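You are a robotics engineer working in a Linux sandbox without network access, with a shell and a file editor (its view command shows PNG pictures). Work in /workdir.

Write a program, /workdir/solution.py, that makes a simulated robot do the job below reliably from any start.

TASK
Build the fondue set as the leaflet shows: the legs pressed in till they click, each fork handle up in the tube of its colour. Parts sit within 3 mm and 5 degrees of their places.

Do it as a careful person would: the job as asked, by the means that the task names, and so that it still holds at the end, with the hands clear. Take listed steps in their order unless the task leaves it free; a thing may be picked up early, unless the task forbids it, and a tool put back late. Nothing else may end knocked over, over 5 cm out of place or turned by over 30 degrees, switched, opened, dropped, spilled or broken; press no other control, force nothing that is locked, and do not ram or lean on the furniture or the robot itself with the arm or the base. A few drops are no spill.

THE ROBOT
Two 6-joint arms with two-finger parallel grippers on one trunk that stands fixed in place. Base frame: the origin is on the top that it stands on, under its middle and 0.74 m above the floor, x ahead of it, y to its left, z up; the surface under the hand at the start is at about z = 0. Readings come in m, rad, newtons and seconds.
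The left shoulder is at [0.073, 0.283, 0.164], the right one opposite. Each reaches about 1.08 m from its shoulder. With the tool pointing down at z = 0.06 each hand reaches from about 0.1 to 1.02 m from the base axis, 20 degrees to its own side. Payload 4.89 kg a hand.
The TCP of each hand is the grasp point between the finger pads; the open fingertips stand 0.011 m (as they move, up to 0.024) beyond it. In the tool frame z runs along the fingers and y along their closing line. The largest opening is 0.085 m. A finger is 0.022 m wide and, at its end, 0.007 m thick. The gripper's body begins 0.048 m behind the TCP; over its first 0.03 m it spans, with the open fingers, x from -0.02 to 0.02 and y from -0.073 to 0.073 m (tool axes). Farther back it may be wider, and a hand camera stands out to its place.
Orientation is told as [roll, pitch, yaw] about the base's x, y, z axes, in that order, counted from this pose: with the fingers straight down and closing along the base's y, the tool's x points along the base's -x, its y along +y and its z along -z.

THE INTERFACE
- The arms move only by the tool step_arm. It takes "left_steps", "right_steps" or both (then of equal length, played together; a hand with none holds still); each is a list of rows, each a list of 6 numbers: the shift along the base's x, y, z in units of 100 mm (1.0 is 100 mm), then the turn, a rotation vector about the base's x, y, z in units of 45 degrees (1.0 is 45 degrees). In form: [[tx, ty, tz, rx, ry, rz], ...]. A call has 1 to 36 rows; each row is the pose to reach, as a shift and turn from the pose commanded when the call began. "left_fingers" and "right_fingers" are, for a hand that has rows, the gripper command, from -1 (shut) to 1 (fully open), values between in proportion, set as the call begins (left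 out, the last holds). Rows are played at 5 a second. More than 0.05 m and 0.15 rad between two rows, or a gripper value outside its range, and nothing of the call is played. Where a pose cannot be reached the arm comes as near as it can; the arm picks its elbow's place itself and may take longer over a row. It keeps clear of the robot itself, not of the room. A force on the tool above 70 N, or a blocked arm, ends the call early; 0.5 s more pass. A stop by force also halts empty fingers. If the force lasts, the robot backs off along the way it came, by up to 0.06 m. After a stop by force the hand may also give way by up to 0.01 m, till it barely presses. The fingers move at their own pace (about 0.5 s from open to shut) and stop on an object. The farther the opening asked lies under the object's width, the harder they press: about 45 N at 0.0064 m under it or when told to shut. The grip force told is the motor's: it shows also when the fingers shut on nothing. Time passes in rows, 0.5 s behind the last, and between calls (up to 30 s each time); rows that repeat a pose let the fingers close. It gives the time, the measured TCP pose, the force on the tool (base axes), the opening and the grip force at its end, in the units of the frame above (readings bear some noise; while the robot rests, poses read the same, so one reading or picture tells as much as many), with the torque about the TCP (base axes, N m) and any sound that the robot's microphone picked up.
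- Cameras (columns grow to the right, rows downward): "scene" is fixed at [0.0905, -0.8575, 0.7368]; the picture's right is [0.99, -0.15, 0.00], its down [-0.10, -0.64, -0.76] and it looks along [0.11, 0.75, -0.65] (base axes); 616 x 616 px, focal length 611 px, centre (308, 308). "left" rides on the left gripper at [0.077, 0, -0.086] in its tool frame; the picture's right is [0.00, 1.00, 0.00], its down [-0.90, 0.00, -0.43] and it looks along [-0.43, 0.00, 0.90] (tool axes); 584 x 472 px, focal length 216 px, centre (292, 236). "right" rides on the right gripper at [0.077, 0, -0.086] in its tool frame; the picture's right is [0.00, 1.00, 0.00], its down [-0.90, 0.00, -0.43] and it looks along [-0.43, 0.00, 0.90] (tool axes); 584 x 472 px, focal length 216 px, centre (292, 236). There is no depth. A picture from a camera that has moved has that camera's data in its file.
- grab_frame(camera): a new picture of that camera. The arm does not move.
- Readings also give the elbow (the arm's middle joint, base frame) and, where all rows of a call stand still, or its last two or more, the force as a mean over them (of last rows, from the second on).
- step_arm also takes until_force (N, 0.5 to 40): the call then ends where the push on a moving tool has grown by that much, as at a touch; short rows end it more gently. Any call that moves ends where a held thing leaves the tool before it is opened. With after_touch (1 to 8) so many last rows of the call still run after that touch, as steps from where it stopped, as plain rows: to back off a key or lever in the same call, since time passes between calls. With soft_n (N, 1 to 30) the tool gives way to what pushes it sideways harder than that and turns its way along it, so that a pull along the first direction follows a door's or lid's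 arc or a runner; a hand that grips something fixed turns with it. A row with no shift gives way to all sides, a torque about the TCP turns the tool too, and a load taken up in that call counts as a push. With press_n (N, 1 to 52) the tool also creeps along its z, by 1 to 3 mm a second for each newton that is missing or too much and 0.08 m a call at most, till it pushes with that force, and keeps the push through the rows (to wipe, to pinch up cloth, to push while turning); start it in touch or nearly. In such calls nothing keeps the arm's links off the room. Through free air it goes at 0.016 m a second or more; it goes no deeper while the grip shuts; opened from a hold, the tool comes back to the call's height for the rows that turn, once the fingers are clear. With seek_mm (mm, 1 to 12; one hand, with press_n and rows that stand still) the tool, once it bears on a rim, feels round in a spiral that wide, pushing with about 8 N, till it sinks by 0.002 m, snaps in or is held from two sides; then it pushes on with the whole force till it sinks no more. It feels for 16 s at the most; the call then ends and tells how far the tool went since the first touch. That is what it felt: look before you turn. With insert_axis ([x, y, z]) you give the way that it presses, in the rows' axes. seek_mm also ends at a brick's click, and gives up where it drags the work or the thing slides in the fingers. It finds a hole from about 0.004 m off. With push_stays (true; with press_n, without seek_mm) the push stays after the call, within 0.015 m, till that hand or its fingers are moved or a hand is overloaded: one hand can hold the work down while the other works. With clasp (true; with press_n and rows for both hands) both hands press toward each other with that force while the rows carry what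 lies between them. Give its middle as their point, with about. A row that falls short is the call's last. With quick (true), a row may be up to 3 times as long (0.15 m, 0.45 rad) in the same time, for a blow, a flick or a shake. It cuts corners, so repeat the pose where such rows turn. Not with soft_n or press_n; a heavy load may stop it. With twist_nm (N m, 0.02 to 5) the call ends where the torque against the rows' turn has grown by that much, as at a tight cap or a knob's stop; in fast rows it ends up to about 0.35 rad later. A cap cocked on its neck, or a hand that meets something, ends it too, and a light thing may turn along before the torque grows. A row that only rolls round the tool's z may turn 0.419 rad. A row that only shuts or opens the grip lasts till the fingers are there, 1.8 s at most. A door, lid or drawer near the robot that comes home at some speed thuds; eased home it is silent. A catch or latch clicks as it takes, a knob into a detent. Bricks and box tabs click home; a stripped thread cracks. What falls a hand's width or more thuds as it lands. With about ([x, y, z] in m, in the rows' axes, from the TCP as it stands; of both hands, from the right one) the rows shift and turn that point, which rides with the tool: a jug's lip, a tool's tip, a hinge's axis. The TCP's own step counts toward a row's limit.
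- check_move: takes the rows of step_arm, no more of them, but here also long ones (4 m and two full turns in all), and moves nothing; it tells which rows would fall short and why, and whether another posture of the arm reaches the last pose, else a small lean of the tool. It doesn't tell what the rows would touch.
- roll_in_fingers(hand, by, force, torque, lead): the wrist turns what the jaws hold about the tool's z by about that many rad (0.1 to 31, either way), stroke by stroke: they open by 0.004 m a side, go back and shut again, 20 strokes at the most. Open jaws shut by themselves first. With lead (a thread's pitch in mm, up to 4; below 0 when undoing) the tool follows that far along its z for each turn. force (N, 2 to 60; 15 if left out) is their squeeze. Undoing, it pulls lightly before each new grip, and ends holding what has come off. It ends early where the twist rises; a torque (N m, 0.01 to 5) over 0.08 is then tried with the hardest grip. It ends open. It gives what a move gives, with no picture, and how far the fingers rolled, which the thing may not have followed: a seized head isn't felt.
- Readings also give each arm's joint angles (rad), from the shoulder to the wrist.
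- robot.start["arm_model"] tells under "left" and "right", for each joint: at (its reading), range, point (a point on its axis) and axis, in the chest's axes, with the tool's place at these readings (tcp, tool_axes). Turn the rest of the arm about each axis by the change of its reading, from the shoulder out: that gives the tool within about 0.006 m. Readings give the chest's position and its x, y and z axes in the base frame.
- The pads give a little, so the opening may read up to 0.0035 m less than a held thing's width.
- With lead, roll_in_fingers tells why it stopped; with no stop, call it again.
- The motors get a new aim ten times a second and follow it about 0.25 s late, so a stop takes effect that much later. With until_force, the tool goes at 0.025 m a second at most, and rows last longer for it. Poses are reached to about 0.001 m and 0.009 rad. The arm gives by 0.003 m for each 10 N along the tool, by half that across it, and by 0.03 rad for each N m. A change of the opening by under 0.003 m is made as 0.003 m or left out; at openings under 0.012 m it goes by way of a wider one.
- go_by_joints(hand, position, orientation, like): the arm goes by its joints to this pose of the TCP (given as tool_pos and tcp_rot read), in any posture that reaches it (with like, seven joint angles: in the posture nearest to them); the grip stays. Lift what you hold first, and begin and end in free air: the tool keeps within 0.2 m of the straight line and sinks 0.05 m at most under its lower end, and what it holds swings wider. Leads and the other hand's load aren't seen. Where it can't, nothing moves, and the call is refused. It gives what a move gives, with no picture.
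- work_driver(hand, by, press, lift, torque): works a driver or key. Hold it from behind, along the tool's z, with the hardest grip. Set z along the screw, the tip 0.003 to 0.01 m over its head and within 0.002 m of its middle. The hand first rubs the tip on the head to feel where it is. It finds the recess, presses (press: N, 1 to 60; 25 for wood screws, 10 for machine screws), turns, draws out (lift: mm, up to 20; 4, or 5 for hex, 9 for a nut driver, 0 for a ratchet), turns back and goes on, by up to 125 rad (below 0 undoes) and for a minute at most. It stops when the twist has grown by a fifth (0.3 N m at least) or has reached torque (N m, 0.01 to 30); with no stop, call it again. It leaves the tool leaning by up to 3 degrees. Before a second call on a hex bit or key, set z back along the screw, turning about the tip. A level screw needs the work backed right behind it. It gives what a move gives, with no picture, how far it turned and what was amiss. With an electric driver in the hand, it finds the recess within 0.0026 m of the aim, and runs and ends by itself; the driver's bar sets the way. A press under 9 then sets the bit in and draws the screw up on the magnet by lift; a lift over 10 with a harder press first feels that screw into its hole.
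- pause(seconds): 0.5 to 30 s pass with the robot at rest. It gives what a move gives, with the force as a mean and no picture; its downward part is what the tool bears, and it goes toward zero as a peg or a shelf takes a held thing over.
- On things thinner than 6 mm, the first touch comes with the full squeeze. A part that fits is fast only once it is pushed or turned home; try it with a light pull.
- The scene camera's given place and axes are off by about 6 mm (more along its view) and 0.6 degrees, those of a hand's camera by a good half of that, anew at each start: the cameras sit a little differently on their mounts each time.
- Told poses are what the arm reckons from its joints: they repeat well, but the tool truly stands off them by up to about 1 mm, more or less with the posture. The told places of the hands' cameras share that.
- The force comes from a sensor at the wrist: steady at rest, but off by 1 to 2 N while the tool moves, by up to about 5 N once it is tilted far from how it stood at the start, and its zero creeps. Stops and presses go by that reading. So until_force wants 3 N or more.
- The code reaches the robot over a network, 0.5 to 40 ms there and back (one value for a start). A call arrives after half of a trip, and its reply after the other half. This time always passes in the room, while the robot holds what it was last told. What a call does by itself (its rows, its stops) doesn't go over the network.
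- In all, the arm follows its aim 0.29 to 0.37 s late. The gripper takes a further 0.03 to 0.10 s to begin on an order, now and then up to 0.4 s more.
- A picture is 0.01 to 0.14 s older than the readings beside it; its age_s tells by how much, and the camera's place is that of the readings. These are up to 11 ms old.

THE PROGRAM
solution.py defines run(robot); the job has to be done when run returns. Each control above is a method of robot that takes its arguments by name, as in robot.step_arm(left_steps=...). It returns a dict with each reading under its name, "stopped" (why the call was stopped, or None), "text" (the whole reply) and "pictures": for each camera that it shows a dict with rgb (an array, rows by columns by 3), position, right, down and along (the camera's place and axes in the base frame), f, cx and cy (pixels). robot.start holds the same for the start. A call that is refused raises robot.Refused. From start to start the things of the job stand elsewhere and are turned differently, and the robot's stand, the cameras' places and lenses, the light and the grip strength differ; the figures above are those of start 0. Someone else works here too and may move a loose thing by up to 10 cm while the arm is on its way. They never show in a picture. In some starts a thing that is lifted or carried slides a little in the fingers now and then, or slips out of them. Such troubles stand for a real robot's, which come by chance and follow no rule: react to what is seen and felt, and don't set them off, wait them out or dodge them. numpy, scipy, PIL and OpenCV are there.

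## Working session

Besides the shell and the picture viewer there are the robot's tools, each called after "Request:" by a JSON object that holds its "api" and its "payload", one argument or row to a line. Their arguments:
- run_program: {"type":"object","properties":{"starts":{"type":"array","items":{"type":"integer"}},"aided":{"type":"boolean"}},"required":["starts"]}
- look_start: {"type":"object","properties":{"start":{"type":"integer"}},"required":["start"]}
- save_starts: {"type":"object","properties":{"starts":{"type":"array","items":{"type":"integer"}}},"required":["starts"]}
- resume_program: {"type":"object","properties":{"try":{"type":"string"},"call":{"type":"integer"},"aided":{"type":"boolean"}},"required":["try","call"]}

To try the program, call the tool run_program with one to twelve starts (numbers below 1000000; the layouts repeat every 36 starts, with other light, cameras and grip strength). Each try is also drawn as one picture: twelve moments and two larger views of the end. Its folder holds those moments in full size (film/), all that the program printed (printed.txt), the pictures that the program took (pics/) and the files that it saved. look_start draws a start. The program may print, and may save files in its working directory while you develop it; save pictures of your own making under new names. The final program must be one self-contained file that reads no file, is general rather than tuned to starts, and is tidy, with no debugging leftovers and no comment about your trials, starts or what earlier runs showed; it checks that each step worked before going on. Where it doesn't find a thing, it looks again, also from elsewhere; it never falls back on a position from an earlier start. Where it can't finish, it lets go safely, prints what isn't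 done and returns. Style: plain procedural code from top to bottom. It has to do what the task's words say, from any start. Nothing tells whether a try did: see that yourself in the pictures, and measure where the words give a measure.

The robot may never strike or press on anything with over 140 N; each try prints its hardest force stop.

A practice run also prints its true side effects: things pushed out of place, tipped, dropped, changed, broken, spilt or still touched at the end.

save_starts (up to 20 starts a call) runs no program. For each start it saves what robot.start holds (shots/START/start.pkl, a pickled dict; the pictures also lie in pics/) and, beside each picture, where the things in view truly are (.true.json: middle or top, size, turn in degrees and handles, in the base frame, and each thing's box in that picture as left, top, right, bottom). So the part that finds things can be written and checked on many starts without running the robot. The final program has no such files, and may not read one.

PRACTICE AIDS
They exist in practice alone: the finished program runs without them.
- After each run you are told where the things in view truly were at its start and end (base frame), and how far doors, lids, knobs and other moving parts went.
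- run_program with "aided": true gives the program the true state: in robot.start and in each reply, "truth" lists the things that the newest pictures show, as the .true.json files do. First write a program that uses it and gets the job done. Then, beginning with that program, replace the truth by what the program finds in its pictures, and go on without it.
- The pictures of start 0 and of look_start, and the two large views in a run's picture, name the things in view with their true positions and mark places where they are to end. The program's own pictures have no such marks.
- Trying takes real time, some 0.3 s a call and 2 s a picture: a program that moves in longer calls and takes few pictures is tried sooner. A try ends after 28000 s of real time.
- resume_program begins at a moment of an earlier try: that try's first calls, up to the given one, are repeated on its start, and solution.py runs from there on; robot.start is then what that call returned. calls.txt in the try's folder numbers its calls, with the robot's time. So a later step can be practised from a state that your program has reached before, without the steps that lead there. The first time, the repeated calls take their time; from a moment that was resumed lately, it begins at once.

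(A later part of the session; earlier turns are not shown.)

```bash
cd /workdir; cat dev/src/10_geometry.py dev/src/15_parts.py dev/src/20_arm.py dev/src/30_plan.py
```

```text
"""Builds the fondue set: burner, legs, ring, pot and forks go onto the board in the leaflet's order.

Lengths are in metres, poses are 4 x 4 matrices in the base frame, and a part's own frame has its
origin in the middle of its underside.
"""
import cv2
import numpy as np
from scipy.ndimage import gaussian_filter1d, map_coordinates
from scipy.optimize import least_squares
from scipy.spatial.transform import Rotation

HANDS = ("left", "right")
OTHER = {"left": "right", "right": "left"}
DOWNWARD = np.diag([-1.0, 1.0, -1.0, 1.0])
FULL_GAP = 0.085

# What the program knows while it runs; start_up() fills it.
state = {}


# ---------------------------------------------------------------- poses

def shift(x=0.0, y=0.0, z=0.0):
    pose = np.eye(4)
    pose[:3, 3] = x, y, z
    return pose


def turn(axis, angle):
    i, j = {"x": (1, 2), "y": (2, 0), "z": (0, 1)}[axis]
    pose = np.eye(4)
    pose[i, i] = pose[j, j] = np.cos(angle)
    pose[j, i], pose[i, j] = np.sin(angle), -np.sin(angle)
    return pose


def flat_pose(x, y, yaw=0.0, z=0.0):
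    return shift(x, y, z) @ turn("z", yaw)


def small_pose(values):
    """The pose for a shift and a rotation vector, given as six numbers."""
    pose = shift(*values[:3])
    pose[:3, :3] = Rotation.from_rotvec(values[3:6]).as_matrix()
    return pose


def raised(pose, height):
    return shift(z=height) @ pose


def inverse(pose):
    return np.linalg.inv(pose)


def apply(pose, points):
    return np.asarray(points) @ pose[:3, :3].T + pose[:3, 3]


def yaw_of(pose):
    return np.arctan2(pose[1, 0], pose[0, 0])


def lean_of(pose):
    return np.arccos(np.clip(pose[2, 2], -1, 1))


def apart(a, b):
    """The level distance between two poses."""
    return np.linalg.norm(a[:2, 3] - b[:2, 3])


def turn_between(a, b):
    return Rotation.from_matrix(b[:3, :3] @ a[:3, :3].T).as_rotvec()


def unit(vectors):
    return vectors / (np.linalg.norm(vectors, axis=-1, keepdims=True) + 1e-12)


def wrapped(angle, period=2 * np.pi):
    return (angle + period / 2) % period - period / 2


# ---------------------------------------------------------------- the parts

# Outer radius and height of each kind of part.
SIZE = {"cup": (0.028, 0.024), "tin": (0.0235, 0.032), "crown": (0.028, 0.017), "leg": (0.007, 0.098),
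        "ring": (0.076, 0.010), "pot": (0.067, 0.070), "fork": (0.0065, 0.185)}
BOARD_HALF, BOARD_TOP = (0.1248, 0.0923), 0.0163
THIRDS = np.radians([90, 210, 330])
SOCKETS = 0.066 * np.stack([np.cos(THIRDS), np.sin(THIRDS)], -1)
SOCKET_RADIUS, SOCKET_TOP = 0.0114, 0.0355
COLLAR_RADIUS, COLLAR_TOP = 0.033, 0.0234
TUBES = {"red": (-0.105, -0.072), "green": (-0.105, 0.072), "blue": (0.105, -0.072), "yellow": (0.105, 0.072)}
TUBE_RADIUS, TUBE_TOP = 0.0082, 0.0713
RING_INNER = 0.056
RACK_RADIUS, RACK_TOP, RACK_FLOOR = 0.037, 0.032, 0.008
LEAFLET_TOP, LEAFLET_SLOPE = 0.28, 0.3
LEGS = ("first leg", "second leg", "third leg")
FORKS = tuple(colour + " fork" for colour in TUBES)

# Height of each part's underside when it is in its place.
SEAT = {"cup": 0.016, "tin": 0.020, "crown": 0.040, "leg": 0.016, "ring": 0.104, "pot": 0.102, "fork": 0.016}


def kind_of(name):
    return name.split()[-1]


def blocks_of(name, pose):
    """Upright blocks (x, y, yaw, half length, half width, rounding, top) that enclose a thing."""
    kind, yaw = kind_of(name), yaw_of(pose)

    def block(spot, length, width, rounding, top):
        return [*apply(pose, [*spot, 0.0])[:2], yaw, length, width, rounding, pose[2, 3] + top]

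    if kind == "board":
        return ([block((0, 0), *BOARD_HALF, 0, BOARD_TOP), block((0, 0), 0, 0, COLLAR_RADIUS, COLLAR_TOP)]
                + [block(spot, 0, 0, SOCKET_RADIUS, SOCKET_TOP) for spot in SOCKETS]
                + [block(spot, 0, 0, TUBE_RADIUS, TUBE_TOP) for spot in TUBES.values()])
    if kind == "rack":
        return [block((0, 0), 0, 0, RACK_RADIUS, RACK_TOP - RACK_FLOOR)]
    if kind == "leaflet":
        return [block((0.15 + LEAFLET_SLOPE * top, 0), 0.15, 1.0, 0, top) for top in np.linspace(0.04, LEAFLET_TOP, 5)]
    radius, height = SIZE[kind]
    if lean_of(pose) > 0.7:
        middle = apply(pose, [0, 0, height / 2])
        length = height / 2 * np.sin(lean_of(pose))
        return [[*middle[:2], np.arctan2(pose[1, 2], pose[0, 2]), length, 0, radius, middle[2] + radius]]
    handles = [block((0, 0), 0.088, 0.018, 0, 0.062)] if kind == "pot" else []
    return [block((0, 0), 0, 0, radius, height)] + handles


def balls_of(kind):
    """Balls (x, y, z, radius) that fill a part, in its own frame."""
    radius, height = SIZE[kind]
    if kind in ("leg", "fork"):
        return np.array([[0, 0, z, radius] for z in np.arange(radius, height, 0.015)])
    size = min(height / 2, radius) + 0.004
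    balls = [[(radius - size + 0.004) * np.cos(a), (radius - size + 0.004) * np.sin(a), height / 2, size]
             for a in np.linspace(0, 2 * np.pi, 24 if kind == "ring" else 8, endpoint=False)]
    return np.array(balls + ([[x, 0, 0.055, 0.02] for x in (-0.075, 0.075)] if kind == "pot" else []))


# ---------------------------------------------------------------- the arms' shape

# A posture is (swing of the first joint, forward reach of the wrist, height of the TCP, pitch of
# the wrist, fifth joint, sixth joint). The left arm is the mirror image of the right one.
SHOULDER_HEIGHT, UPPER_ARM, FOREARM = 0.164, 0.425, 0.392
SIDE_OFFSET, WRIST_LINK, WRIST_TO_TCP = 0.134, 0.100, 0.242
UP = np.array([0.0, 0.0, 1.0])
TRUNK = np.array([[0.0, 0.0, 0.025, 0.052], [0.0, 0.0, 0.07, 0.045], [0.04, 0.0, 0.09, 0.035]]
                 + [[-0.01 - 0.012 * k, 0.0, 0.11 + 0.05 * k, max(0.033, 0.004 * k)] for k in range(19)])


def mirror_of(hand):
    return np.array([1.0, -1.0 if hand == "left" else 1.0, 1.0])


def dot(a, b):
    return (a * b).sum(-1)


def swing_axes(swing):
    zero = np.zeros_like(swing)
    return np.stack([np.cos(swing), np.sin(swing), zero], -1), np.stack([-np.sin(swing), np.cos(swing), zero], -1)


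def postures_of(hand, poses):
    """The postures that give these tool poses; NaN where the wrist would be too near the base."""
    poses, mirror = np.reshape(poses, (-1, 4, 4)), mirror_of(hand)
    tool_x, tool_z = poses[:, :3, 0] * mirror, poses[:, :3, 2] * mirror
    wrist = (poses[:, :3, 3] - state["base"][hand]) * mirror - WRIST_TO_TCP * tool_z
    radius = np.hypot(wrist[:, 0], wrist[:, 1])
    radius = np.where(radius > SIDE_OFFSET + 0.015, radius, np.nan)
    swing = np.arctan2(wrist[:, 1], wrist[:, 0]) - np.arcsin(SIDE_OFFSET / radius)
    ahead, side = swing_axes(swing)
    pitch = np.arctan2(-dot(tool_z, ahead), -tool_z[:, 2])
    link = np.cos(pitch)[:, None] * ahead - np.sin(pitch)[:, None] * UP
    sixth = np.arctan2(-dot(tool_x, np.cross(tool_z, link)), -dot(tool_x, link))
    fifth = np.arccos(np.clip(dot(tool_z, side), -1, 1))
    return np.stack([swing, np.sqrt(radius ** 2 - SIDE_OFFSET ** 2), poses[:, 2, 3], pitch, fifth, sixth], -1)


def skeleton(hand, postures):
    """Tool poses, points and axes along the arm, and whether the joints allow each posture."""
    swing, reach, height, pitch, fifth, sixth = np.reshape(postures, (-1, 6)).T[:, :, None]
    ahead, side = swing_axes(swing[:, 0])
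    link = np.cos(pitch) * ahead - np.sin(pitch) * UP
    tool_z = -np.sin(fifth) * (np.sin(pitch) * ahead + np.cos(pitch) * UP) + np.cos(fifth) * side
    tool_x = -np.cos(sixth) * link - np.sin(sixth) * np.cross(tool_z, link)
    wrist = reach * ahead + (height - WRIST_TO_TCP * tool_z[:, 2:]) * UP
    forearm_end = wrist - WRIST_LINK * link
    forward, rise = dot(forearm_end, ahead), forearm_end[:, 2] - SHOULDER_HEIGHT
    bend = np.arccos(np.clip((forward ** 2 + rise ** 2 - UPPER_ARM ** 2 - FOREARM ** 2) / (2 * UPPER_ARM * FOREARM), -1, 1))
    lift = np.arctan2(forward, rise) - np.arctan2(FOREARM * np.sin(bend), UPPER_ARM + FOREARM * np.cos(bend))
    elbow = UPPER_ARM * (np.sin(lift)[:, None] * ahead + np.cos(lift)[:, None] * UP) + SHOULDER_HEIGHT * UP
    allowed = ((abs(swing[:, 0]) < 2.85) & (lift > -1.5) & (bend > 0.3) & (bend < 2.78)
               & (lift + bend - pitch[:, 0] > -1.0) & (abs(fifth[:, 0] - np.pi / 2) < 1.1) & (abs(sixth[:, 0]) < 2.9))
    mirror, base = mirror_of(hand), state["base"][hand]
    tool_x, tool_z, side = tool_x * mirror, tool_z * mirror, side * mirror
    wrist = wrist * mirror + base + SIDE_OFFSET * side
    poses = np.tile(np.eye(4), (len(wrist), 1, 1))
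    poses[:, :3] = np.stack([tool_x, np.cross(tool_z, tool_x), tool_z, wrist + WRIST_TO_TCP * tool_z], -1)
    return {"poses": poses, "allowed": allowed, "side": side, "link": link * mirror, "wrist": wrist,
            "shoulder": np.tile(base + SHOULDER_HEIGHT * UP, (len(wrist), 1)), "elbow": elbow * mirror + base,
            "forearm_end": forearm_end * mirror + base}


def fingertip_reach(gap):
    """How far the fingertips stand beyond the TCP at this opening."""
    return 0.011 + 0.05715 * (np.cos(np.arcsin(gap / 0.1143 - 0.1045)) - 0.769)


def hand_balls(gap):
    """The gripper and its camera as balls (x, y, z, radius) in the tool frame."""
    tip, half = fingertip_reach(gap), gap / 2
    balls = [[0.0, 0.0, -0.078, 0.03], [0.0, 0.0, -0.11, 0.042], [0.045, 0.0, -0.115, 0.025],
             [0.081, -0.009, -0.097, 0.026], [0.081, 0.009, -0.097, 0.026]]
    for sign in (-1, 1):
        balls += [[x, sign * (half + 0.0035), tip - back, 0.005] for x in (-0.007, 0.007) for back in (0.005, 0.018)]
        balls += [[0.0, sign * (half + 0.008), tip - 0.037, 0.013], [0.0, sign * (half + 0.014), tip - 0.054, 0.017],
                  [0.0, sign * (0.04 + 0.3 * half), -0.066, 0.021]]
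    return np.array(balls)


def ball_row(start, end, count, radius):
    centres = start[:, None] + (end - start)[:, None] * np.linspace(0, 1, count)[None, :, None]
    return np.concatenate([centres, np.full(centres.shape[:2] + (1,), radius)], -1)


def balls_at(poses, balls):
    centres = np.einsum("nij,bj->nbi", poses[:, :3, :3], balls[:, :3]) + poses[:, None, :3, 3]
    return np.concatenate([centres, np.tile(balls[None, :, 3:], (len(poses), 1, 1))], -1)


def arm_balls(arm, gap):
    """Balls round the arm's near part, its forearm, and its wrist and hand, for each posture."""
    shoulder, elbow, side, end, wrist = arm["shoulder"], arm["elbow"], arm["side"], arm["forearm_end"], arm["wrist"]
    tool_z = arm["poses"][:, :3, 2]
    near = [ball_row(shoulder - 0.15 * UP, shoulder - 0.15 * UP, 1, 0.078),
            ball_row(shoulder - 0.1 * UP, shoulder + 0.015 * UP, 4, 0.063),
            ball_row(shoulder + 0.05 * side, shoulder + 0.162 * side, 5, 0.064),
            ball_row(shoulder + 0.138 * side, elbow + 0.138 * side, 11, 0.052)]
    middle = [ball_row(elbow + 0.16 * side, elbow, 4, 0.064), ball_row(elbow, end, 9, 0.046)]
    far = [ball_row(end - 0.015 * side, end + 0.13 * side, 5, 0.044),
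           ball_row(wrist - 0.125 * arm["link"], wrist, 4, 0.044),
           ball_row(wrist - 0.025 * tool_z, wrist + 0.09 * tool_z, 4, 0.044), balls_at(arm["poses"], hand_balls(gap))]
    return [np.concatenate(rows, 1) for rows in (near, middle, far)]


def shoulder_balls(arm):
    """The shoulder's housing sweeps low over the table, so it is given a wide berth there."""
    return ball_row(arm["shoulder"] + 0.05 * arm["side"], arm["shoulder"] + 0.15 * arm["side"], 5, 0.085)


def ball_gaps(balls, others):
    """For each posture, the least distance between two sets of balls."""
    balls, others = balls.astype(np.float32), others.astype(np.float32)
    cross = balls[..., :3] @ np.swapaxes(others[..., :3], -1, -2)
    squares = dot(balls[..., :3], balls[..., :3])[..., :, None] + dot(others[..., :3], others[..., :3])[..., None, :]
    return (np.sqrt(np.maximum(squares - 2 * cross, 0)) - balls[..., :, None, 3] - others[..., None, :, 3]).min((-1, -2))


def block_gaps(balls, blocks):
    """The least distance to upright blocks (x, y, yaw, half length, half width, rounding, top)."""
    balls = balls.astype(np.float32)
    x, y, yaw, length, width, rounding, top = np.transpose(blocks).astype(np.float32)
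    dx, dy = balls[..., 0, None] - x, balls[..., 1, None] - y
    along = np.maximum(abs(dx * np.cos(yaw) + dy * np.sin(yaw)) - length, 0)
    across = np.maximum(abs(dy * np.cos(yaw) - dx * np.sin(yaw)) - width, 0)
    level = np.maximum(np.sqrt(along ** 2 + across ** 2) - rounding, 0)
    return (np.sqrt((level ** 2 + np.maximum(balls[..., 2, None] - top, 0) ** 2).min(-1)) - balls[..., 3]).min(-1)


# ---------------------------------------------------------------- clearance and routes

CRUISING_HEIGHT = 0.24


def table_blocks(without=()):
    blocks = [block for name, pose in state["where"].items() if name not in without for block in blocks_of(name, pose)]
    return np.array(blocks + [[0, 0, 0, 2, 2, 0, 0]])


def posture_now(hand):
    return postures_of(hand, state["aim"][hand])[0]


def body_of(hand, posture):
    return np.concatenate(arm_balls(skeleton(hand, posture), FULL_GAP), 1)[0]


def clearance(hand, postures, gap, load=None, touching=(), other=None):
    """The room left round the arm in each posture: for the arm as a whole, and for the hand among the things.

    load is (name, its pose in the tool frame). touching names the things that hand and load may touch.
    other is the other arm's posture; without it only that arm's base counts.
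    """
    arm = skeleton(hand, np.nan_to_num(postures))
    near, middle, far = arm_balls(arm, gap)
    carried = (load[0],) if load else ()
    among_things = block_gaps(far, table_blocks(carried + tuple(touching)))
    if load:
        load_balls = balls_at(arm["poses"] @ load[1], balls_of(kind_of(load[0])))
        far = np.concatenate([far, load_balls], 1)
        if not touching:
            among_things = np.minimum(among_things, block_gaps(load_balls, table_blocks(carried)))
    others = body_of(OTHER[hand], posture_now(OTHER[hand]) if other is None else other)
    whole = np.concatenate([near, middle, far], 1)
    room = np.min([block_gaps(np.concatenate([shoulder_balls(arm), near[:, 10:], middle], 1), table_blocks(carried)) - 0.002,
                   ball_gaps(far, near) - 0.008, ball_gaps(far[:, 13:], middle) - 0.008,
                   ball_gaps(whole, TRUNK) - 0.008, ball_gaps(whole, others[:5] if other is None else others) - 0.02], 0)
    return np.where(arm["allowed"] & np.isfinite(postures).all(-1).reshape(-1), room, -1.0), among_things


def between(corners):
    """Postures along straight pieces through these postures, finely spaced."""
    pieces = []
    for a, b in zip(corners, corners[1:]):
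        change = abs(b - a)
        way = np.linalg.norm([change[0] * (max(a[1], b[1]) + 0.15), change[1], change[2]]) + 0.25 * change[3:5].sum()
        pieces.append(np.linspace(a, b, int(max(way / 0.021, change[[0, 3, 4, 5]].sum() / 0.13)) + 2)[1:])
    return np.concatenate([[corners[0]]] + pieces)


def find_route(hand, start, goal, gap, load=None, other=None):
    """Postures from start to goal, as low as the things on the table allow; None if there is no way."""
    (low, high), top = free_swing(hand), max(start[2], goal[2])
    if load is None and abs(goal - start)[:2].max() > 0.06:
        top = max(top, CRUISING_HEIGHT)
    if not low <= goal[0] <= high:
        return None
    for height in top + np.array([0.0, 0.04, 0.09, 0.15, 0.22, 0.3]):
        for limits in ((0.0, 1.0), (0.3, 0.72), (0.3, 0.4)):
            aloft = np.array([start, goal])
            aloft[:, 1], aloft[:, 2] = np.clip(aloft[:, 1], *limits), height
            route = between([start, *aloft, goal])
            room, among_things = clearance(hand, route, gap, load, other=other)
            if room[1:].min() >= min(0, max(room[0], -0.03)) - 1e-4 and among_things.min() >= min(0.02, *among_things[[0, -1]]) - 0.001:
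                return route
    return None


def free_swing(hand):
    """The range that the first joint can turn through before the shoulder meets something."""
    now = posture_now(hand)[0]
    if not state["where"]:
        return now - 0.02, now + 0.02
    swings = np.arange(-2.84, 2.85, 0.02)
    postures = np.array([[swing, 0.4, 0.4, 0, np.pi / 2, 0] for swing in swings])
    shoulder = shoulder_balls(skeleton(hand, postures))
    blocked = swings[(block_gaps(shoulder, table_blocks(state["held"])) < 0.002) & (abs(swings - now) > 0.02)]
    return max([-2.85, *blocked[blocked < now]]), min([2.85, *blocked[blocked > now]])


def waiting_postures(hand):
    """Raised postures in which an arm can wait, the handiest first."""
    now, (low, high) = posture_now(hand), free_swing(hand)
    swings = np.unique(np.clip(np.radians(np.arange(-150, 151, 15)), low + 0.06, high - 0.06))
    postures = np.array([[swing, reach, height, 0, np.pi / 2, np.clip(now[5], -1.5, 1.5)]
                         for swing in swings for reach, height in ((0.36, 0.36), (0.22, 0.5), (0.2, 0.64))])
    return postures[np.argsort(abs(postures[:, 0] + 0.5) + 0.3 * abs(postures[:, 0] - now[0]) + 3 * postures[:, 2])]


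def plan_trip(hand, stops):
    """Plans a visit to each stop in turn; a stop is (poses, finger gap, load), reached at its first pose.

    Gives the route on which the other arm makes room (None if it needn't) and the route to the first stop.
    """
    other, start = OTHER[hand], posture_now(hand)
    routes, swept = [], []
    for poses, gap, load in stops:
        work = postures_of(hand, poses)
        route = find_route(hand, routes[-1][-1] if routes else start, work[0], gap, load) if np.isfinite(work).all() else None
        if route is None:
            return None
        routes.append(route)
        arm = skeleton(hand, np.concatenate([route[2::2], work]))
        balls = arm_balls(arm, gap) + ([balls_at(arm["poses"] @ load[1], balls_of(kind_of(load[0])))] if load else [])
        swept.append(np.concatenate(balls, 1).reshape(-1, 4))
    swept, route = np.concatenate(swept), routes[0]

    def room_beside(posture):
        return ball_gaps(body_of(other, posture)[5:], swept)

    if room_beside(posture_now(other)) > 0.06:
        return None, route
    waiting = waiting_postures(other)
    waiting = waiting[clearance(other, waiting, FULL_GAP)[0] > 0]
    rooms = np.minimum([room_beside(posture) for posture in waiting], 0.08)
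    for k in np.argsort(-rooms, kind="stable")[:6]:
        if rooms[k] > max(0.02, room_beside(posture_now(other)) + 0.005):
            aside = find_route(other, posture_now(other), waiting[k], FULL_GAP, other=start)
            if aside is not None:
                return aside, route
    return (None, route) if room_beside(posture_now(other)) > 0.02 else None
```

```bash
cd /workdir; cat dev/src/40_move.py dev/src/50_outlines.py dev/src/52_vision.py dev/src/54_find.py
```

```text
# ---------------------------------------------------------------- moving

def tool_pose(hand):
    reading = state["reading"]
    pose = shift(*reading[hand + "_tool_pos"])
    pose[:3, :3] = Rotation.from_euler("xyz", reading[hand + "_tcp_rot"]).as_matrix()
    return pose @ DOWNWARD


def gap_of(hand):
    return state["reading"][hand + "_finger_gap"]


def force_on(hand):
    return np.array(state["reading"][hand + "_contact_force"])


def rows_for(hand, poses):
    start = state["aim"][hand]
    return [[float(v) for v in (*(pose[:3, 3] - start[:3, 3]) * 10, *turn_between(start, pose) / (np.pi / 4))]
            for pose in poses]


def blend(a, b, share):
    pose = shift(*(a[:3, 3] + share * (b[:3, 3] - a[:3, 3])))
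    pose[:3, :3] = Rotation.from_rotvec(share * turn_between(a, b)).as_matrix() @ a[:3, :3]
    return pose


def play(hand, poses, gap=None, **options):
    """One step_arm call through these poses; tells whether the hand got to the last one."""
    options[hand + "_steps"] = rows_for(hand, poses)
    if gap is not None:
        options[hand + "_fingers"] = float(np.clip(2 * gap / FULL_GAP - 1, -1, 1))
    reply = state["reading"] = state["robot"].step_arm(**options)
    state["clicks"] += sum("snap" in line or "click" in line for line in reply["text"].splitlines() if line.startswith("heard"))
    measured = tool_pose(hand)
    arrived = (not reply["stopped"] and np.linalg.norm(measured[:3, 3] - poses[-1][:3, 3]) < 0.004
               and np.linalg.norm(turn_between(measured, poses[-1])) < 0.05)
    state["aim"][hand] = blend(poses[-1], measured, 0.4) if arrived and "press_n" not in options else measured
    return arrived


def straight(hand, goal, step=0.03, rest=0, **options):
    """Moves the tool along a straight line, by at most step in each row."""
    start = state["aim"][hand]
    count = max(np.linalg.norm(goal[:3, 3] - start[:3, 3]) / step, np.linalg.norm(turn_between(start, goal)) / 0.1, 1)
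    count = min(int(np.ceil(count)), 36 - rest)
    return play(hand, [blend(start, goal, k / count) for k in range(1, count + 1)] + [goal] * rest, **options)


def follow(hand, route, gap=None):
    """Moves the arm along a route of postures and lets it come to rest."""
    poses = list(skeleton(hand, route)["poses"])
    rows, last = [], state["aim"][hand]
    for pose, following in zip(poses, poses[1:]):
        if np.linalg.norm(following[:3, 3] - last[:3, 3]) > 0.044 or np.linalg.norm(turn_between(last, following)) > 0.135:
            rows.append(pose)
            last = pose
    rows += [poses[-1]] * 2
    calls = -(-len(rows) // 21)
    return all(play(hand, [rows[k] for k in chunk], gap) for chunk in np.array_split(np.arange(len(rows)), calls))


def take_trip(hand, trip, gap=None):
    if trip is None or (trip[0] is not None and not follow(OTHER[hand], trip[0])):
        return False
    return follow(hand, trip[1], gap)


def travel(hand, poses, gap=None, load=None):
    """Takes the hand to the first of these poses, after the other arm has made room for all of them."""
    return take_trip(hand, plan_trip(hand, [(poses, gap_of(hand) if load else FULL_GAP, load)]), gap)


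def set_fingers(hand, gap):
    play(hand, [state["aim"][hand]] * 4, gap)


# ---------------------------------------------------------------- what the parts look like

# An outline is an array with a row for each piece of edge: its point, its direction, two normals that must
# face the camera for it to show, the radius of the rod whose side it is, and the paint on its left.
HUES = {"red": (0, 35), "orange": (14, 40), "yellow": (46, 40), "green": (125, 65), "teal": (188, 40), "blue": (226, 42)}
PAINTS = ("any", "dark", *HUES)
NOWHERE = np.zeros(3)


def edge_rows(points, directions, paint, first=NOWHERE, second=NOWHERE, radius=0.0):
    columns = np.broadcast_arrays(points, directions, first, second)
    return np.concatenate([*columns, np.tile([radius, PAINTS.index(paint)], (len(points), 1))], 1)


def circle(radius, height, paint, count, spot=(0, 0), hole=False, facing=0, seen_from=1):
    """A level circle. With facing, only the part whose wall faces the camera (1) or away from it (-1)."""
    angles = np.arange(count) * 2 * np.pi / count
    outward = np.stack([np.cos(angles), np.sin(angles), 0 * angles], -1)
    wall = -outward if hole else outward
    return edge_rows([*spot, height] + radius * outward, seen_from * np.cross(UP, wall), paint, seen_from * UP, facing * wall)


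def sides(radius, bottom, top, paint, count, spot=(0, 0)):
    points = np.linspace([*spot, bottom], [*spot, top], count + 2)[1:-1]
    return np.concatenate([edge_rows(points, sign * UP, paint, radius=radius) for sign in (1, -1)])


def ends(radius, bottom, top, paint, count, spot=(0, 0), hole=False):
    """The two ends of a drum, as far as they stand against the background."""
    return np.concatenate([circle(radius, top, paint, count, spot, hole, -1), circle(radius, bottom, paint, count, spot, hole, 1),
                           circle(radius, top, paint, count, spot, hole, 1, -1), circle(radius, bottom, paint, count, spot, hole, -1, -1)])


def line(start, end, paint, count, facing=0):
    direction = unit(np.subtract(end, start))
    return edge_rows(np.linspace(start, end, count + 2)[1:-1], direction, paint, UP, facing * np.cross(direction, UP))


def half_turned(rows):
    return np.concatenate([rows, rows * ([-1, -1, 1] * 4 + [1, 1])])


def tube(colour, spot):
    return [ends(TUBE_RADIUS, BOARD_TOP, TUBE_TOP, colour, 16, spot), sides(TUBE_RADIUS, BOARD_TOP, TUBE_TOP, colour, 8, spot)]


def make_outlines():
    length, width = BOARD_HALF
    collar = [circle(COLLAR_RADIUS, COLLAR_TOP, "yellow", 36), circle(0.0298, COLLAR_TOP, "yellow", 36, hole=True, facing=-1),
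              circle(0.0293, BOARD_TOP, "yellow", 36, hole=True, facing=1)]
    board = collar + [half_turned(np.concatenate([
        line((length, 0.01 - width, BOARD_TOP), (length, width - 0.01, BOARD_TOP), "any", 14, -1),
        line((length - 0.01, width, BOARD_TOP), (0.01 - length, width, BOARD_TOP), "any", 18, -1)]))]
    for spot in SOCKETS:
        board += [circle(SOCKET_RADIUS, SOCKET_TOP, "yellow", 20, spot, facing=-1), circle(0.0086, SOCKET_TOP, "dark", 14, spot),
                  circle(0.0109, BOARD_TOP, "yellow", 14, spot, facing=1)]
    for colour, spot in TUBES.items():
        board += tube(colour, spot)
    ring = [ends(0.076, 0.0006, 0.010, "dark", 60), ends(RING_INNER, 0.0006, 0.010, "dark", 48, hole=True)]
    rim = [circle(0.0669, 0.070, "orange", 60, facing=-1), circle(0.0631, 0.070, "orange", 72, hole=True)]
    handle = [(0.068, -0.0174, 0.0605), (0.0875, -0.0174, 0.0605), (0.0875, 0.0174, 0.0605), (0.068, 0.0174, 0.0605)]
    leg = [sides(0.0069, 0.026, 0.088, "dark", 10), circle(0.0069, 0.088, "dark", 16, facing=-1)]
    outlines = {
        "collar": collar, "board": board, "round ring": ring, "round pot": rim,
        "cup": [circle(0.0282, 0.0237, "any", 48), circle(0.0253, 0.0237, "any", 48), circle(0.025, 0.0036, "any", 36, hole=True, facing=1)],
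        "tin": [ends(0.0231, 0.0004, 0.0313, "teal", 36), circle(0.019, 0.0322, "teal", 48, hole=True)],
        "crown": [ends(0.0275, 0.0, 0.017, "yellow", 48), ends(0.0078, 0.0143, 0.017, "yellow", 16, hole=True)],
        "ring": ring + [circle(0.004, 0.010, "dark", 12, spot) for spot in SOCKETS],
        "pot": rim + [half_turned(np.concatenate([line(a, b, "orange", 6) for a, b in zip(handle, handle[1:])]))],
        "leg": leg + [sides(0.0069, 0.0, 0.026, "dark", 5), circle(0.0066, 0.0, "dark", 16, facing=1)],
        "racked leg": leg + [circle(0.0075, RACK_TOP - RACK_FLOOR, "dark", 16, facing=1)]}
    for colour in TUBES:
        outlines[colour + " tube"] = tube(colour, (0, 0))
        outlines[colour + " handle"] = [sides(0.0056, 0.125, 0.185, colour, 9), circle(0.0062, 0.1844, colour, 20, facing=-1)]
        fork = outlines[colour + " handle"] + [sides(0.0061, 0.115, 0.185, "any", 5), sides(0.0017, 0.03, 0.112, "any", 5),
                                               circle(0.0053, 0.115, "any", 12, facing=1)]
        outlines[colour + " fork"] = fork
        outlines["racked " + colour + " fork"] = fork + [circle(0.0035, RACK_TOP - RACK_FLOOR, "dark", 14, facing=1)]
    return {name: np.concatenate(pieces).astype(np.float32) for name, pieces in outlines.items()}


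OUTLINES = make_outlines()


# ---------------------------------------------------------------- pictures

def balanced(rgb):
    """The picture's colours, with the grey table as the white point."""
    rgb = rgb.astype(np.float32)
    pixels = rgb[:260:4, ::4].reshape(-1, 3)
    grey = pixels[(np.ptp(pixels, axis=1) < 0.3 * pixels.max(1)) & (pixels.max(1) > 60)]
    grey = grey if len(grey) > 50 else np.full((1, 3), 170.0)
    return rgb / np.median(grey[grey.sum(1) >= np.median(grey.sum(1))], 0).astype(np.float32)


def paint_maps(rgb):
    """How much of each paint every pixel shows."""
    tone = rgb.mean(2) / (rgb.mean(2) + 0.6)
    red, green, blue = np.moveaxis(rgb / (rgb.max(2, keepdims=True) + 0.35), 2, 0)
    a, b = red - (green + blue) / 2, (green - blue) * 0.866
    maps = [1.5 * tone, -1.5 * tone]
    for hue, spread in np.radians(list(HUES.values())):
        along, across = a * np.cos(hue) + b * np.sin(hue), b * np.cos(hue) - a * np.sin(hue)
        maps.append(np.maximum(along - abs(across) / np.tan(spread) - 0.04, 0))
    return np.array(maps, np.float32)


def masked(view, shapes):
    """The view without the pixels that these convex shapes, each given by its corners, cover."""
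    free, to_camera = view["free"].astype(np.uint8), inverse(camera_of(view))
    for corners in shapes:
        points = apply(to_camera, corners)
        if points[:, 2].min() > 0.005:
            pixels = points[:, :2] / points[:, 2:] * view["focal"] + view["centre"]
            cv2.fillConvexPoly(free, cv2.convexHull(np.round(pixels).astype(np.int32)), 0)
    return dict(view, free=free > 0)


def robot_shapes(hand, tool, gap, postures):
    """The fingers, arms and trunk, as far as they may stand in this hand's picture."""
    tip, half = fingertip_reach(gap), gap / 2
    pad = [(0.012, half - 0.0003, tip + 0.001), (0.012, half + 0.008, tip + 0.001),
           (0.012, half - 0.0003, tip - 0.04), (0.012, half + 0.016, tip - 0.04)]
    links = [(0.015, half + 0.004, tip - 0.032), (0.015, half + 0.02, tip - 0.032), (0.02, 0.01, -0.06), (0.018, 0.05 + 0.3 * half, -0.06)]
    fingers = [apply(tool, [(k * x, sign * y, z) for x, y, z in corners for k in (-1, 1)]) for sign in (-1, 1) for corners in (pad, links)]
    own = np.concatenate(arm_balls(skeleton(hand, postures[hand]), gap)[:2], 1)[0]
    around = unit(np.random.default_rng(0).normal(size=(60, 3)))
    return fingers + [ball[:3] + ball[3] * around for ball in np.concatenate([own, body_of(OTHER[hand], postures[OTHER[hand]]), TRUNK])]


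def part_shape(name, pose):
    radius, height = SIZE[kind_of(name)]
    return apply(pose, np.concatenate([circle(radius + 0.0008, z, "any", 24)[:, :3] for z in (0.0, height)]))


def make_view(hand, picture, tool, gap, postures):
    pose, rgb = shift(*picture["position"]), balanced(picture["rgb"])
    pose[:3, :3] = Rotation.from_matrix(np.transpose([picture["right"], picture["down"], picture["along"]])).as_matrix()
    view = {"hand": hand, "told": pose, "focal": float(picture["f"]), "centre": np.float32([picture["cx"], picture["cy"]]) - 0.5,
            "maps": paint_maps(rgb), "colours": np.moveaxis(rgb, 2, 0).copy(), "free": np.zeros(rgb.shape[:2], bool), "spots": {}}
    smooth = [cv2.GaussianBlur(layer, (0, 0), 0.8) for layer in view["maps"]]
    slopes = np.array([[cv2.Sobel(layer, -1, k, 1 - k) / 8 for layer in smooth] for k in (1, 0)]).reshape(2, -1)
    view["slopes"] = slopes / np.sqrt((slopes ** 2).sum(0) + 0.025 ** 2)
    view["free"][3:385, 3:-3] = True
    return masked(view, robot_shapes(hand, tool, gap, postures))


def look(hand):
    reply = state["robot"].grab_frame(camera=hand)
    return make_view(hand, reply["pictures"][hand], tool_pose(hand), gap_of(hand), {side: posture_now(side) for side in HANDS})


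def camera_of(view):
    return view["told"] @ state["mount"][view["hand"]]


def project(view, outline, pose, offsets=np.zeros((1, 3))):
    """Where the outline lies in the picture when the part is at the pose, shifted by each offset.

    Gives the pieces' points and outward normals in the camera's frame and their pixels, each as an array of
    coordinates by offsets by pieces, then the pixels' numbers, and which pieces show.
    """
    to_camera = inverse(camera_of(view))
    placed = (to_camera @ pose).astype(np.float32)
    points, directions, first, second = ((placed[:3, :3] @ outline[:, k:k + 3].T)[:, None] for k in (0, 3, 6, 9))
    points = points + (placed[:3, 3] + offsets @ to_camera[:3, :3].T).T.astype(np.float32)[:, :, None]
    normals = np.array([points[k - 2] * directions[k - 1] - points[k - 1] * directions[k - 2] for k in range(3)])
    normals /= np.sqrt((normals ** 2).sum(0) + 1e-12)
    points += outline[:, 12] * normals
    pixels = points[:2] * (view["focal"] / np.maximum(points[2], 0.001)) + view["centre"][:, None, None]
    height, width = view["free"].shape
    numbers = np.clip(pixels[1] + 0.5, 0, height - 1).astype(np.int32) * width + np.clip(pixels[0] + 0.5, 0, width - 1).astype(np.int32)
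    shown = view["free"].take(numbers) & ((first * points).sum(0) <= 0) & ((second * points).sum(0) <= 0)
    return points, normals, pixels, numbers, shown


def agreement(view, outline, pose, offsets=np.zeros((1, 3))):
    """For each offset, how well the picture's edges run along the outline (1 at best), and how much of it shows."""
    paints = outline[:, 13].astype(np.int32)
    _, normals, _, numbers, shown = project(view, outline, pose, offsets)
    slopes = view["slopes"].take(numbers + paints * view["free"].size, axis=1)
    along = -(slopes * normals[:2]).sum(0) / np.sqrt((normals[:2] ** 2).sum(0) + 1e-12)
    values = np.where(paints == 0, 2 * along ** 2 - (slopes ** 2).sum(0), along * abs(along))
    full = np.where(outline[:, 8] < 0, 0, np.where(outline[:, 9:12].any(1), 0.5, 1)).sum()
    return (values * shown).sum(1) / np.maximum(shown.sum(1), 0.5 * full), np.minimum(shown.sum(1) / full, 1)


def edge_errors(view, outline, pose, reach):
    """Finds the edge near each piece of the outline: its point, normal (per pixel), and distance in pixels."""
    points, normals, pixels, _, shown = project(view, outline, pose)
    points, normals, pixels, paints = points[:, shown].T, normals[:, shown].T, pixels[:, shown].T, outline[shown[0], 13]
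    outward, steps = unit(normals[:, :2]), np.arange(-reach - 1.5, reach + 1.6, 0.25)
    colours = painted = 0.0
    for aside in (-0.7, 0.0, 0.7):
        x, y = np.moveaxis((pixels + aside * outward[:, ::-1] * [-1, 1])[:, None] + outward[:, None] * steps[:, None], -1, 0)
        painted = painted + map_coordinates(view["maps"], [paints[:, None] + 0 * steps, y, x], order=1, mode="nearest") / 3
        colours = colours + np.array([map_coordinates(layer, [y, x], order=1, mode="nearest") for layer in view["colours"]]) / 3
    steep = 4 * np.sqrt((gaussian_filter1d(colours, 2.0, axis=2, order=1) ** 2).mean(0))
    drops = np.where(paints[:, None] == 0, steep, -4 * gaussian_filter1d(painted, 3.0, axis=1, order=1))
    peaks = (steep[:, 1:-1] >= steep[:, :-2]) & (steep[:, 1:-1] > steep[:, 2:]) & (abs(steps[1:-1]) <= reach)
    merit = peaks * (drops * steep * np.exp(-2 * (steps / reach) ** 2))[:, 1:-1]
    k, index = merit.argmax(1) + 1, np.arange(len(points))
    before, best, after = steep[index, k - 1], steep[index, k], steep[index, k + 1]
    errors = steps[k] + 0.125 * (before - after) / np.minimum(before - 2 * best + after, -1e-9)
    strengths = np.minimum(best / 0.12, 1) * np.minimum(drops[index, k] / 0.05, 1)
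    good = (merit.max(1) > 0) & (strengths > 0.08)
    per_pixel = view["focal"] / points[:, 2] / np.linalg.norm(normals[:, :2], axis=1)
    return points[good], (normals * per_pixel[:, None])[good], errors[good], strengths[good]


def fit(views, outline, pose, slack, pivot=None, reaches=(4, 3, 2, 1.5, 1.5), mount_slack=0.0):
    """Moves the pose till the outline lies on the pictures' edges.

    slack is the likely size of the shifts and turns along the pivot's axes. With mount_slack the camera's
    seat on the hand is corrected too.
    """
    pivot, hand = pose if pivot is None else pivot, views[0]["hand"]
    slack, change = np.concatenate([slack, mount_slack * np.array([1, 1, 1, 3, 3, 3])]), np.zeros(12)
    start, mount = inverse(pivot) @ pose, state["mount"][hand]
    for reach in reaches:
        rows, errors, strengths = [], [], []
        for view in views:
            points, normals, error, strength = edge_errors(view, outline, pose, reach)
            frame = inverse(pivot) @ camera_of(view)
            local = normals @ frame[:3, :3].T
            rows.append(np.hstack([local, np.cross(apply(frame, points) - change[:3], local), -normals, -np.cross(points, normals)]))
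            errors.append(error)
            strengths.append(strength)
        rows, strengths = np.concatenate(rows), np.concatenate(strengths)
        rows, wanted, step = rows * slack, np.concatenate(errors) + rows @ change, change / np.maximum(slack, 1e-12)
        for width in (reach / 2, reach / 3, reach / 4):
            weights = strengths / (1 + ((wanted - rows @ step) / width) ** 2) / 0.6 ** 2
            step = np.linalg.solve(rows.T * weights @ rows + np.eye(12), rows.T * weights @ wanted)
        change = step * slack
        pose, state["mount"][hand] = pivot @ small_pose(change[:6]) @ start, mount @ small_pose(change[6:])
    return pose


def search(view, outline, pose, low, high, step):
    """The level shifts of the pose, between two corners, that suit the picture best, as poses."""
    xs, ys = (np.arange(low[k], high[k] + step / 2, step) for k in (0, 1))
    offsets = np.stack(np.meshgrid(xs, ys, [0.0]), -1).reshape(-1, 3)
    outline = outline[outline[:, 8] >= 0] if lean_of(pose) < 0.7 else outline
    mixed = outline[np.random.default_rng(0).permutation(len(outline))]
    for count, keep in ((12, len(offsets) // 6 + 1000), (36, 1000), (len(mixed), 300)):
        scores = [agreement(view, mixed[:count], pose, chunk)[0] for chunk in np.array_split(offsets, len(offsets) // 2000 + 1)]
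        offsets = offsets[np.argsort(-np.concatenate(scores))[:keep]]
    found = []
    while len(offsets) and len(found) < 5:
        found.append(shift(*offsets[0]) @ pose)
        offsets = offsets[np.linalg.norm(offsets - offsets[0], axis=1) > 0.02]
    return found


# ---------------------------------------------------------------- finding the things

TABLE = ((-0.06, -0.78), (0.62, 0.78))
NEARBY = np.stack(np.meshgrid(*[np.linspace(-0.01, 0.01, 9)] * 2, [0.0]), -1).reshape(-1, 3)
LEANS = np.radians(np.arange(-3, 3.1, 0.75))
PERIOD = {"board": 2 * np.pi, "ring": 2 * np.pi / 3, "pot": np.pi}
LEAST_RATING, LEAST_SCORE = 0.22, 0.17


def plain_outline(name):
    """The outline that a part has however it is turned."""
    kind = kind_of(name)
    return {"ring": "round ring", "pot": "round pot", "leg": "racked leg", "fork": name.replace("fork", "handle")}.get(kind, kind)


def full_outline(name, racked=False):
    kind = kind_of(name)
    return ("racked " if racked else "") + (name if kind == "fork" else kind)


def variants_of(kind):
    """The turns and leans, about a standing thing's plain outline, that it may have."""
    if kind == "fork":
        return [shift(z=0.16) @ turn("x", a) @ turn("y", b) @ shift(z=-0.16) for a in LEANS for b in LEANS]
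    return [turn("z", yaw) for yaw in np.arange(-0.5, 0.5, 0.04 / PERIOD[kind]) * PERIOD[kind]] if kind in PERIOD else [np.eye(4)]


def rating(views, outline, pose, offsets=NEARBY):
    """How well the outline shows near the pose, over all the views that take it in; near views count more."""
    scores, shares = np.array([(score.max(), share.mean()) for score, share in
                               (agreement(view, OUTLINES[outline], pose, offsets) for view in views)]).T
    distances = np.array([np.linalg.norm(view["told"][:3, 3] - pose[:3, 3]) for view in views])
    weights = (shares * 0.5 / np.maximum(distances, 0.3)) ** 2
    return scores @ weights / (weights.sum() + 0.3)


def sightings(views, outline, height):
    """The places on the table where the outline may be, as (rating, pose, view), the likeliest first."""
    found = []
    for view in views:
        if (outline, height) not in view["spots"]:
            view["spots"][outline, height] = search(view, OUTLINES[outline], shift(z=height), *TABLE, 0.004)
        found += [(rating(views, outline, pose), pose, view) for pose in view["spots"][outline, height]]
    distinct = []
    for sighting in sorted(found, key=lambda sighting: -sighting[0]):
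        if all(apart(sighting[1], other[1]) > 0.015 for other in distinct):
            distinct.append(sighting)
    return distinct


def refine(name, views, outline, pose, reaches=(4, 3, 2, 1.5, 1.5)):
    """Fits a standing thing to the pictures."""
    kind = kind_of(name)
    lean = {"leg": 0.008, "fork": 0.02}.get(kind, 0.0)
    return fit(views, OUTLINES[outline], pose, [0.004, 0.004, 0, lean, lean, 0.04 * (kind in PERIOD)], reaches=reaches)


def find_board(views):
    """The board's pose and its rating, starting from its collar and from each of its tubes."""
    options = []
    for outline, spot in [("collar", (0, 0))] + [(colour + " tube", spot) for colour, spot in TUBES.items()]:
        for _, pose, view in sightings(views, outline, 0.0)[:2]:
            poses = [pose @ variant @ shift(-spot[0], -spot[1]) for variant in variants_of("board")]
            pose = max(poses, key=lambda pose: agreement(view, OUTLINES["board"], pose, NEARBY[::10] / 3)[0].max())
            pose = refine("board", views, "board", pose)
            options.append((rating(views, "board", pose), pose))
    return max(options, key=lambda option: option[0])


def find_part(name, views, taken):
    """The rating and pose of a loose part that stands clear of the blocks that are taken."""
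    kind = kind_of(name)
    racked = kind in ("leg", "fork")
    options = [(0.0, None)]
    for score, pose, _ in sightings(views, plain_outline(name), RACK_FLOOR * racked):
        if len(options) < 4 and block_gaps(np.array([[*pose[:2, 3], 0, 0]]), taken) > 0.7 * SIZE[kind][0]:
            pose = refine(name, views, plain_outline(name), pose, (3, 2, 2)) if not racked else pose
            if kind in PERIOD:
                pose = max((pose @ variant for variant in variants_of(kind)), key=lambda pose: rating(views, kind, pose, NEARBY))
            options.append((np.sqrt(max(score, 0) * max(rating(views, full_outline(name, racked), pose), 0)), pose))
    return max(options, key=lambda option: option[0])


def set_board(pose):
    state["where"]["board"] = pose
    state["where"].update({name: pose @ on_board for name, on_board in state["placed"].items()})


def find_things(views):
    """Notes where the board and the loose parts are; gives the names of those that the views don't show."""
    where, missing = state["where"], []
    score, pose = find_board([without_parts(view) for view in views])
    if score < LEAST_RATING:
        return ["board"]
    set_board(pose)
    taken = blocks_of("board", pose)
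    for name in ("pot", "ring", "tin", "crown", "cup", *FORKS, *LEGS):
        if name not in state["placed"]:
            score, pose = find_part(name, views, np.array(taken))
            if score < LEAST_RATING:
                missing.append(name)
                continue
            where[name] = pose
            taken += blocks_of(name, pose)
            if kind_of(name) in ("leg", "fork"):
                where[name + "'s rack"] = pose
    far = max(x + abs(np.cos(yaw)) * length + abs(np.sin(yaw)) * width + rounding for x, _, yaw, length, width, rounding, _ in taken)
    where["leaflet"] = shift(max(far, where.get("leaflet", shift())[0, 3]))
    return missing


def without_parts(view, load=None):
    """The view without the placed parts and the carried one, for a clear look at the board."""
    parts = [(name, state["where"][name]) for name in state["placed"]] + ([load] if load else [])
    return masked(view, [part_shape(name, pose) for name, pose in parts])


def score_of(view, outline, pose):
    return agreement(view, OUTLINES[outline], pose)[0][0]


def locate(name, view, guess, span=0.014):
    """The pose of a standing part that is near the guess, from a close view; None if it isn't there."""
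    kind, guess = kind_of(name), flat_pose(*guess[:2, 3], yaw_of(guess), guess[2, 3])
    outline = full_outline(name, in_rack(name))
    pose = search(view, OUTLINES[plain_outline(name)], guess, (-span, -span), (span, span), 0.001)[0]
    if kind in PERIOD:
        pose = refine(name, [view], plain_outline(name), pose)
    pose = max((pose @ variant for variant in variants_of(kind)), key=lambda pose: agreement(view, OUTLINES[outline], pose, NEARBY[::10] / 10)[0].max())
    pose = refine(name, [view], outline, pose)
    return pose if score_of(view, outline, pose) > LEAST_SCORE else None


def in_rack(name):
    rack = state["where"].get(name + "'s rack")
    return rack is not None and np.linalg.norm(rack[:3, 3] - state["where"][name][:3, 3]) < 0.02


def locate_board(view, load=None):
    """Corrects the board's pose from a close view; tells whether it was where it had been."""
    view, board = without_parts(view, load), state["where"]["board"]
    pose = search(view, OUTLINES["board"], board, (-0.004, -0.004), (0.004, 0.004), 0.001)[0]
    pose = fit([view], OUTLINES["board"], pose, [0.002, 0.002, 0, 0, 0, 0.006])
    score, share = agreement(view, OUTLINES["board"], pose)
    if score[0] < LEAST_SCORE * min(1, 2 * share[0]):
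        return False
    set_board(pose)
    return True


def held_pose(name, view, tool, in_tool):
    """Where the part is in the fingers now; it may have slid down or swung between the pads."""
    kind, outline, before = kind_of(name), full_outline(name), tool @ in_tool
    pivot = flat_pose(*tool[:2, 3], np.arctan2(-tool[0, 1], tool[1, 1]), tool[2, 3])
    slides = np.array([[0, 0, z] for z in np.arange(-0.02, 0.0021, 0.001)])
    options = []
    for swing in np.radians(np.arange(-8, 9)):
        pose = pivot @ turn("y", swing) @ inverse(pivot) @ before
        scores = agreement(view, OUTLINES[outline], pose, slides)[0] - 4 * abs(slides[:, 2]) - abs(swing)
        options.append((scores.max(), raised(pose, slides[scores.argmax(), 2])))
    by_rim = kind in ("ring", "pot")
    slack = [0.0007, 0.0003, 0.002, 0.03 if by_rim else 0.002, 0.015, 0.015 * by_rim]
    pose = fit([view], OUTLINES[outline], max(options, key=lambda option: option[0])[1], slack, pivot)
    return inverse(tool) @ pose if score_of(view, outline, pose) > score_of(view, outline, before) + 0.06 else in_tool
```

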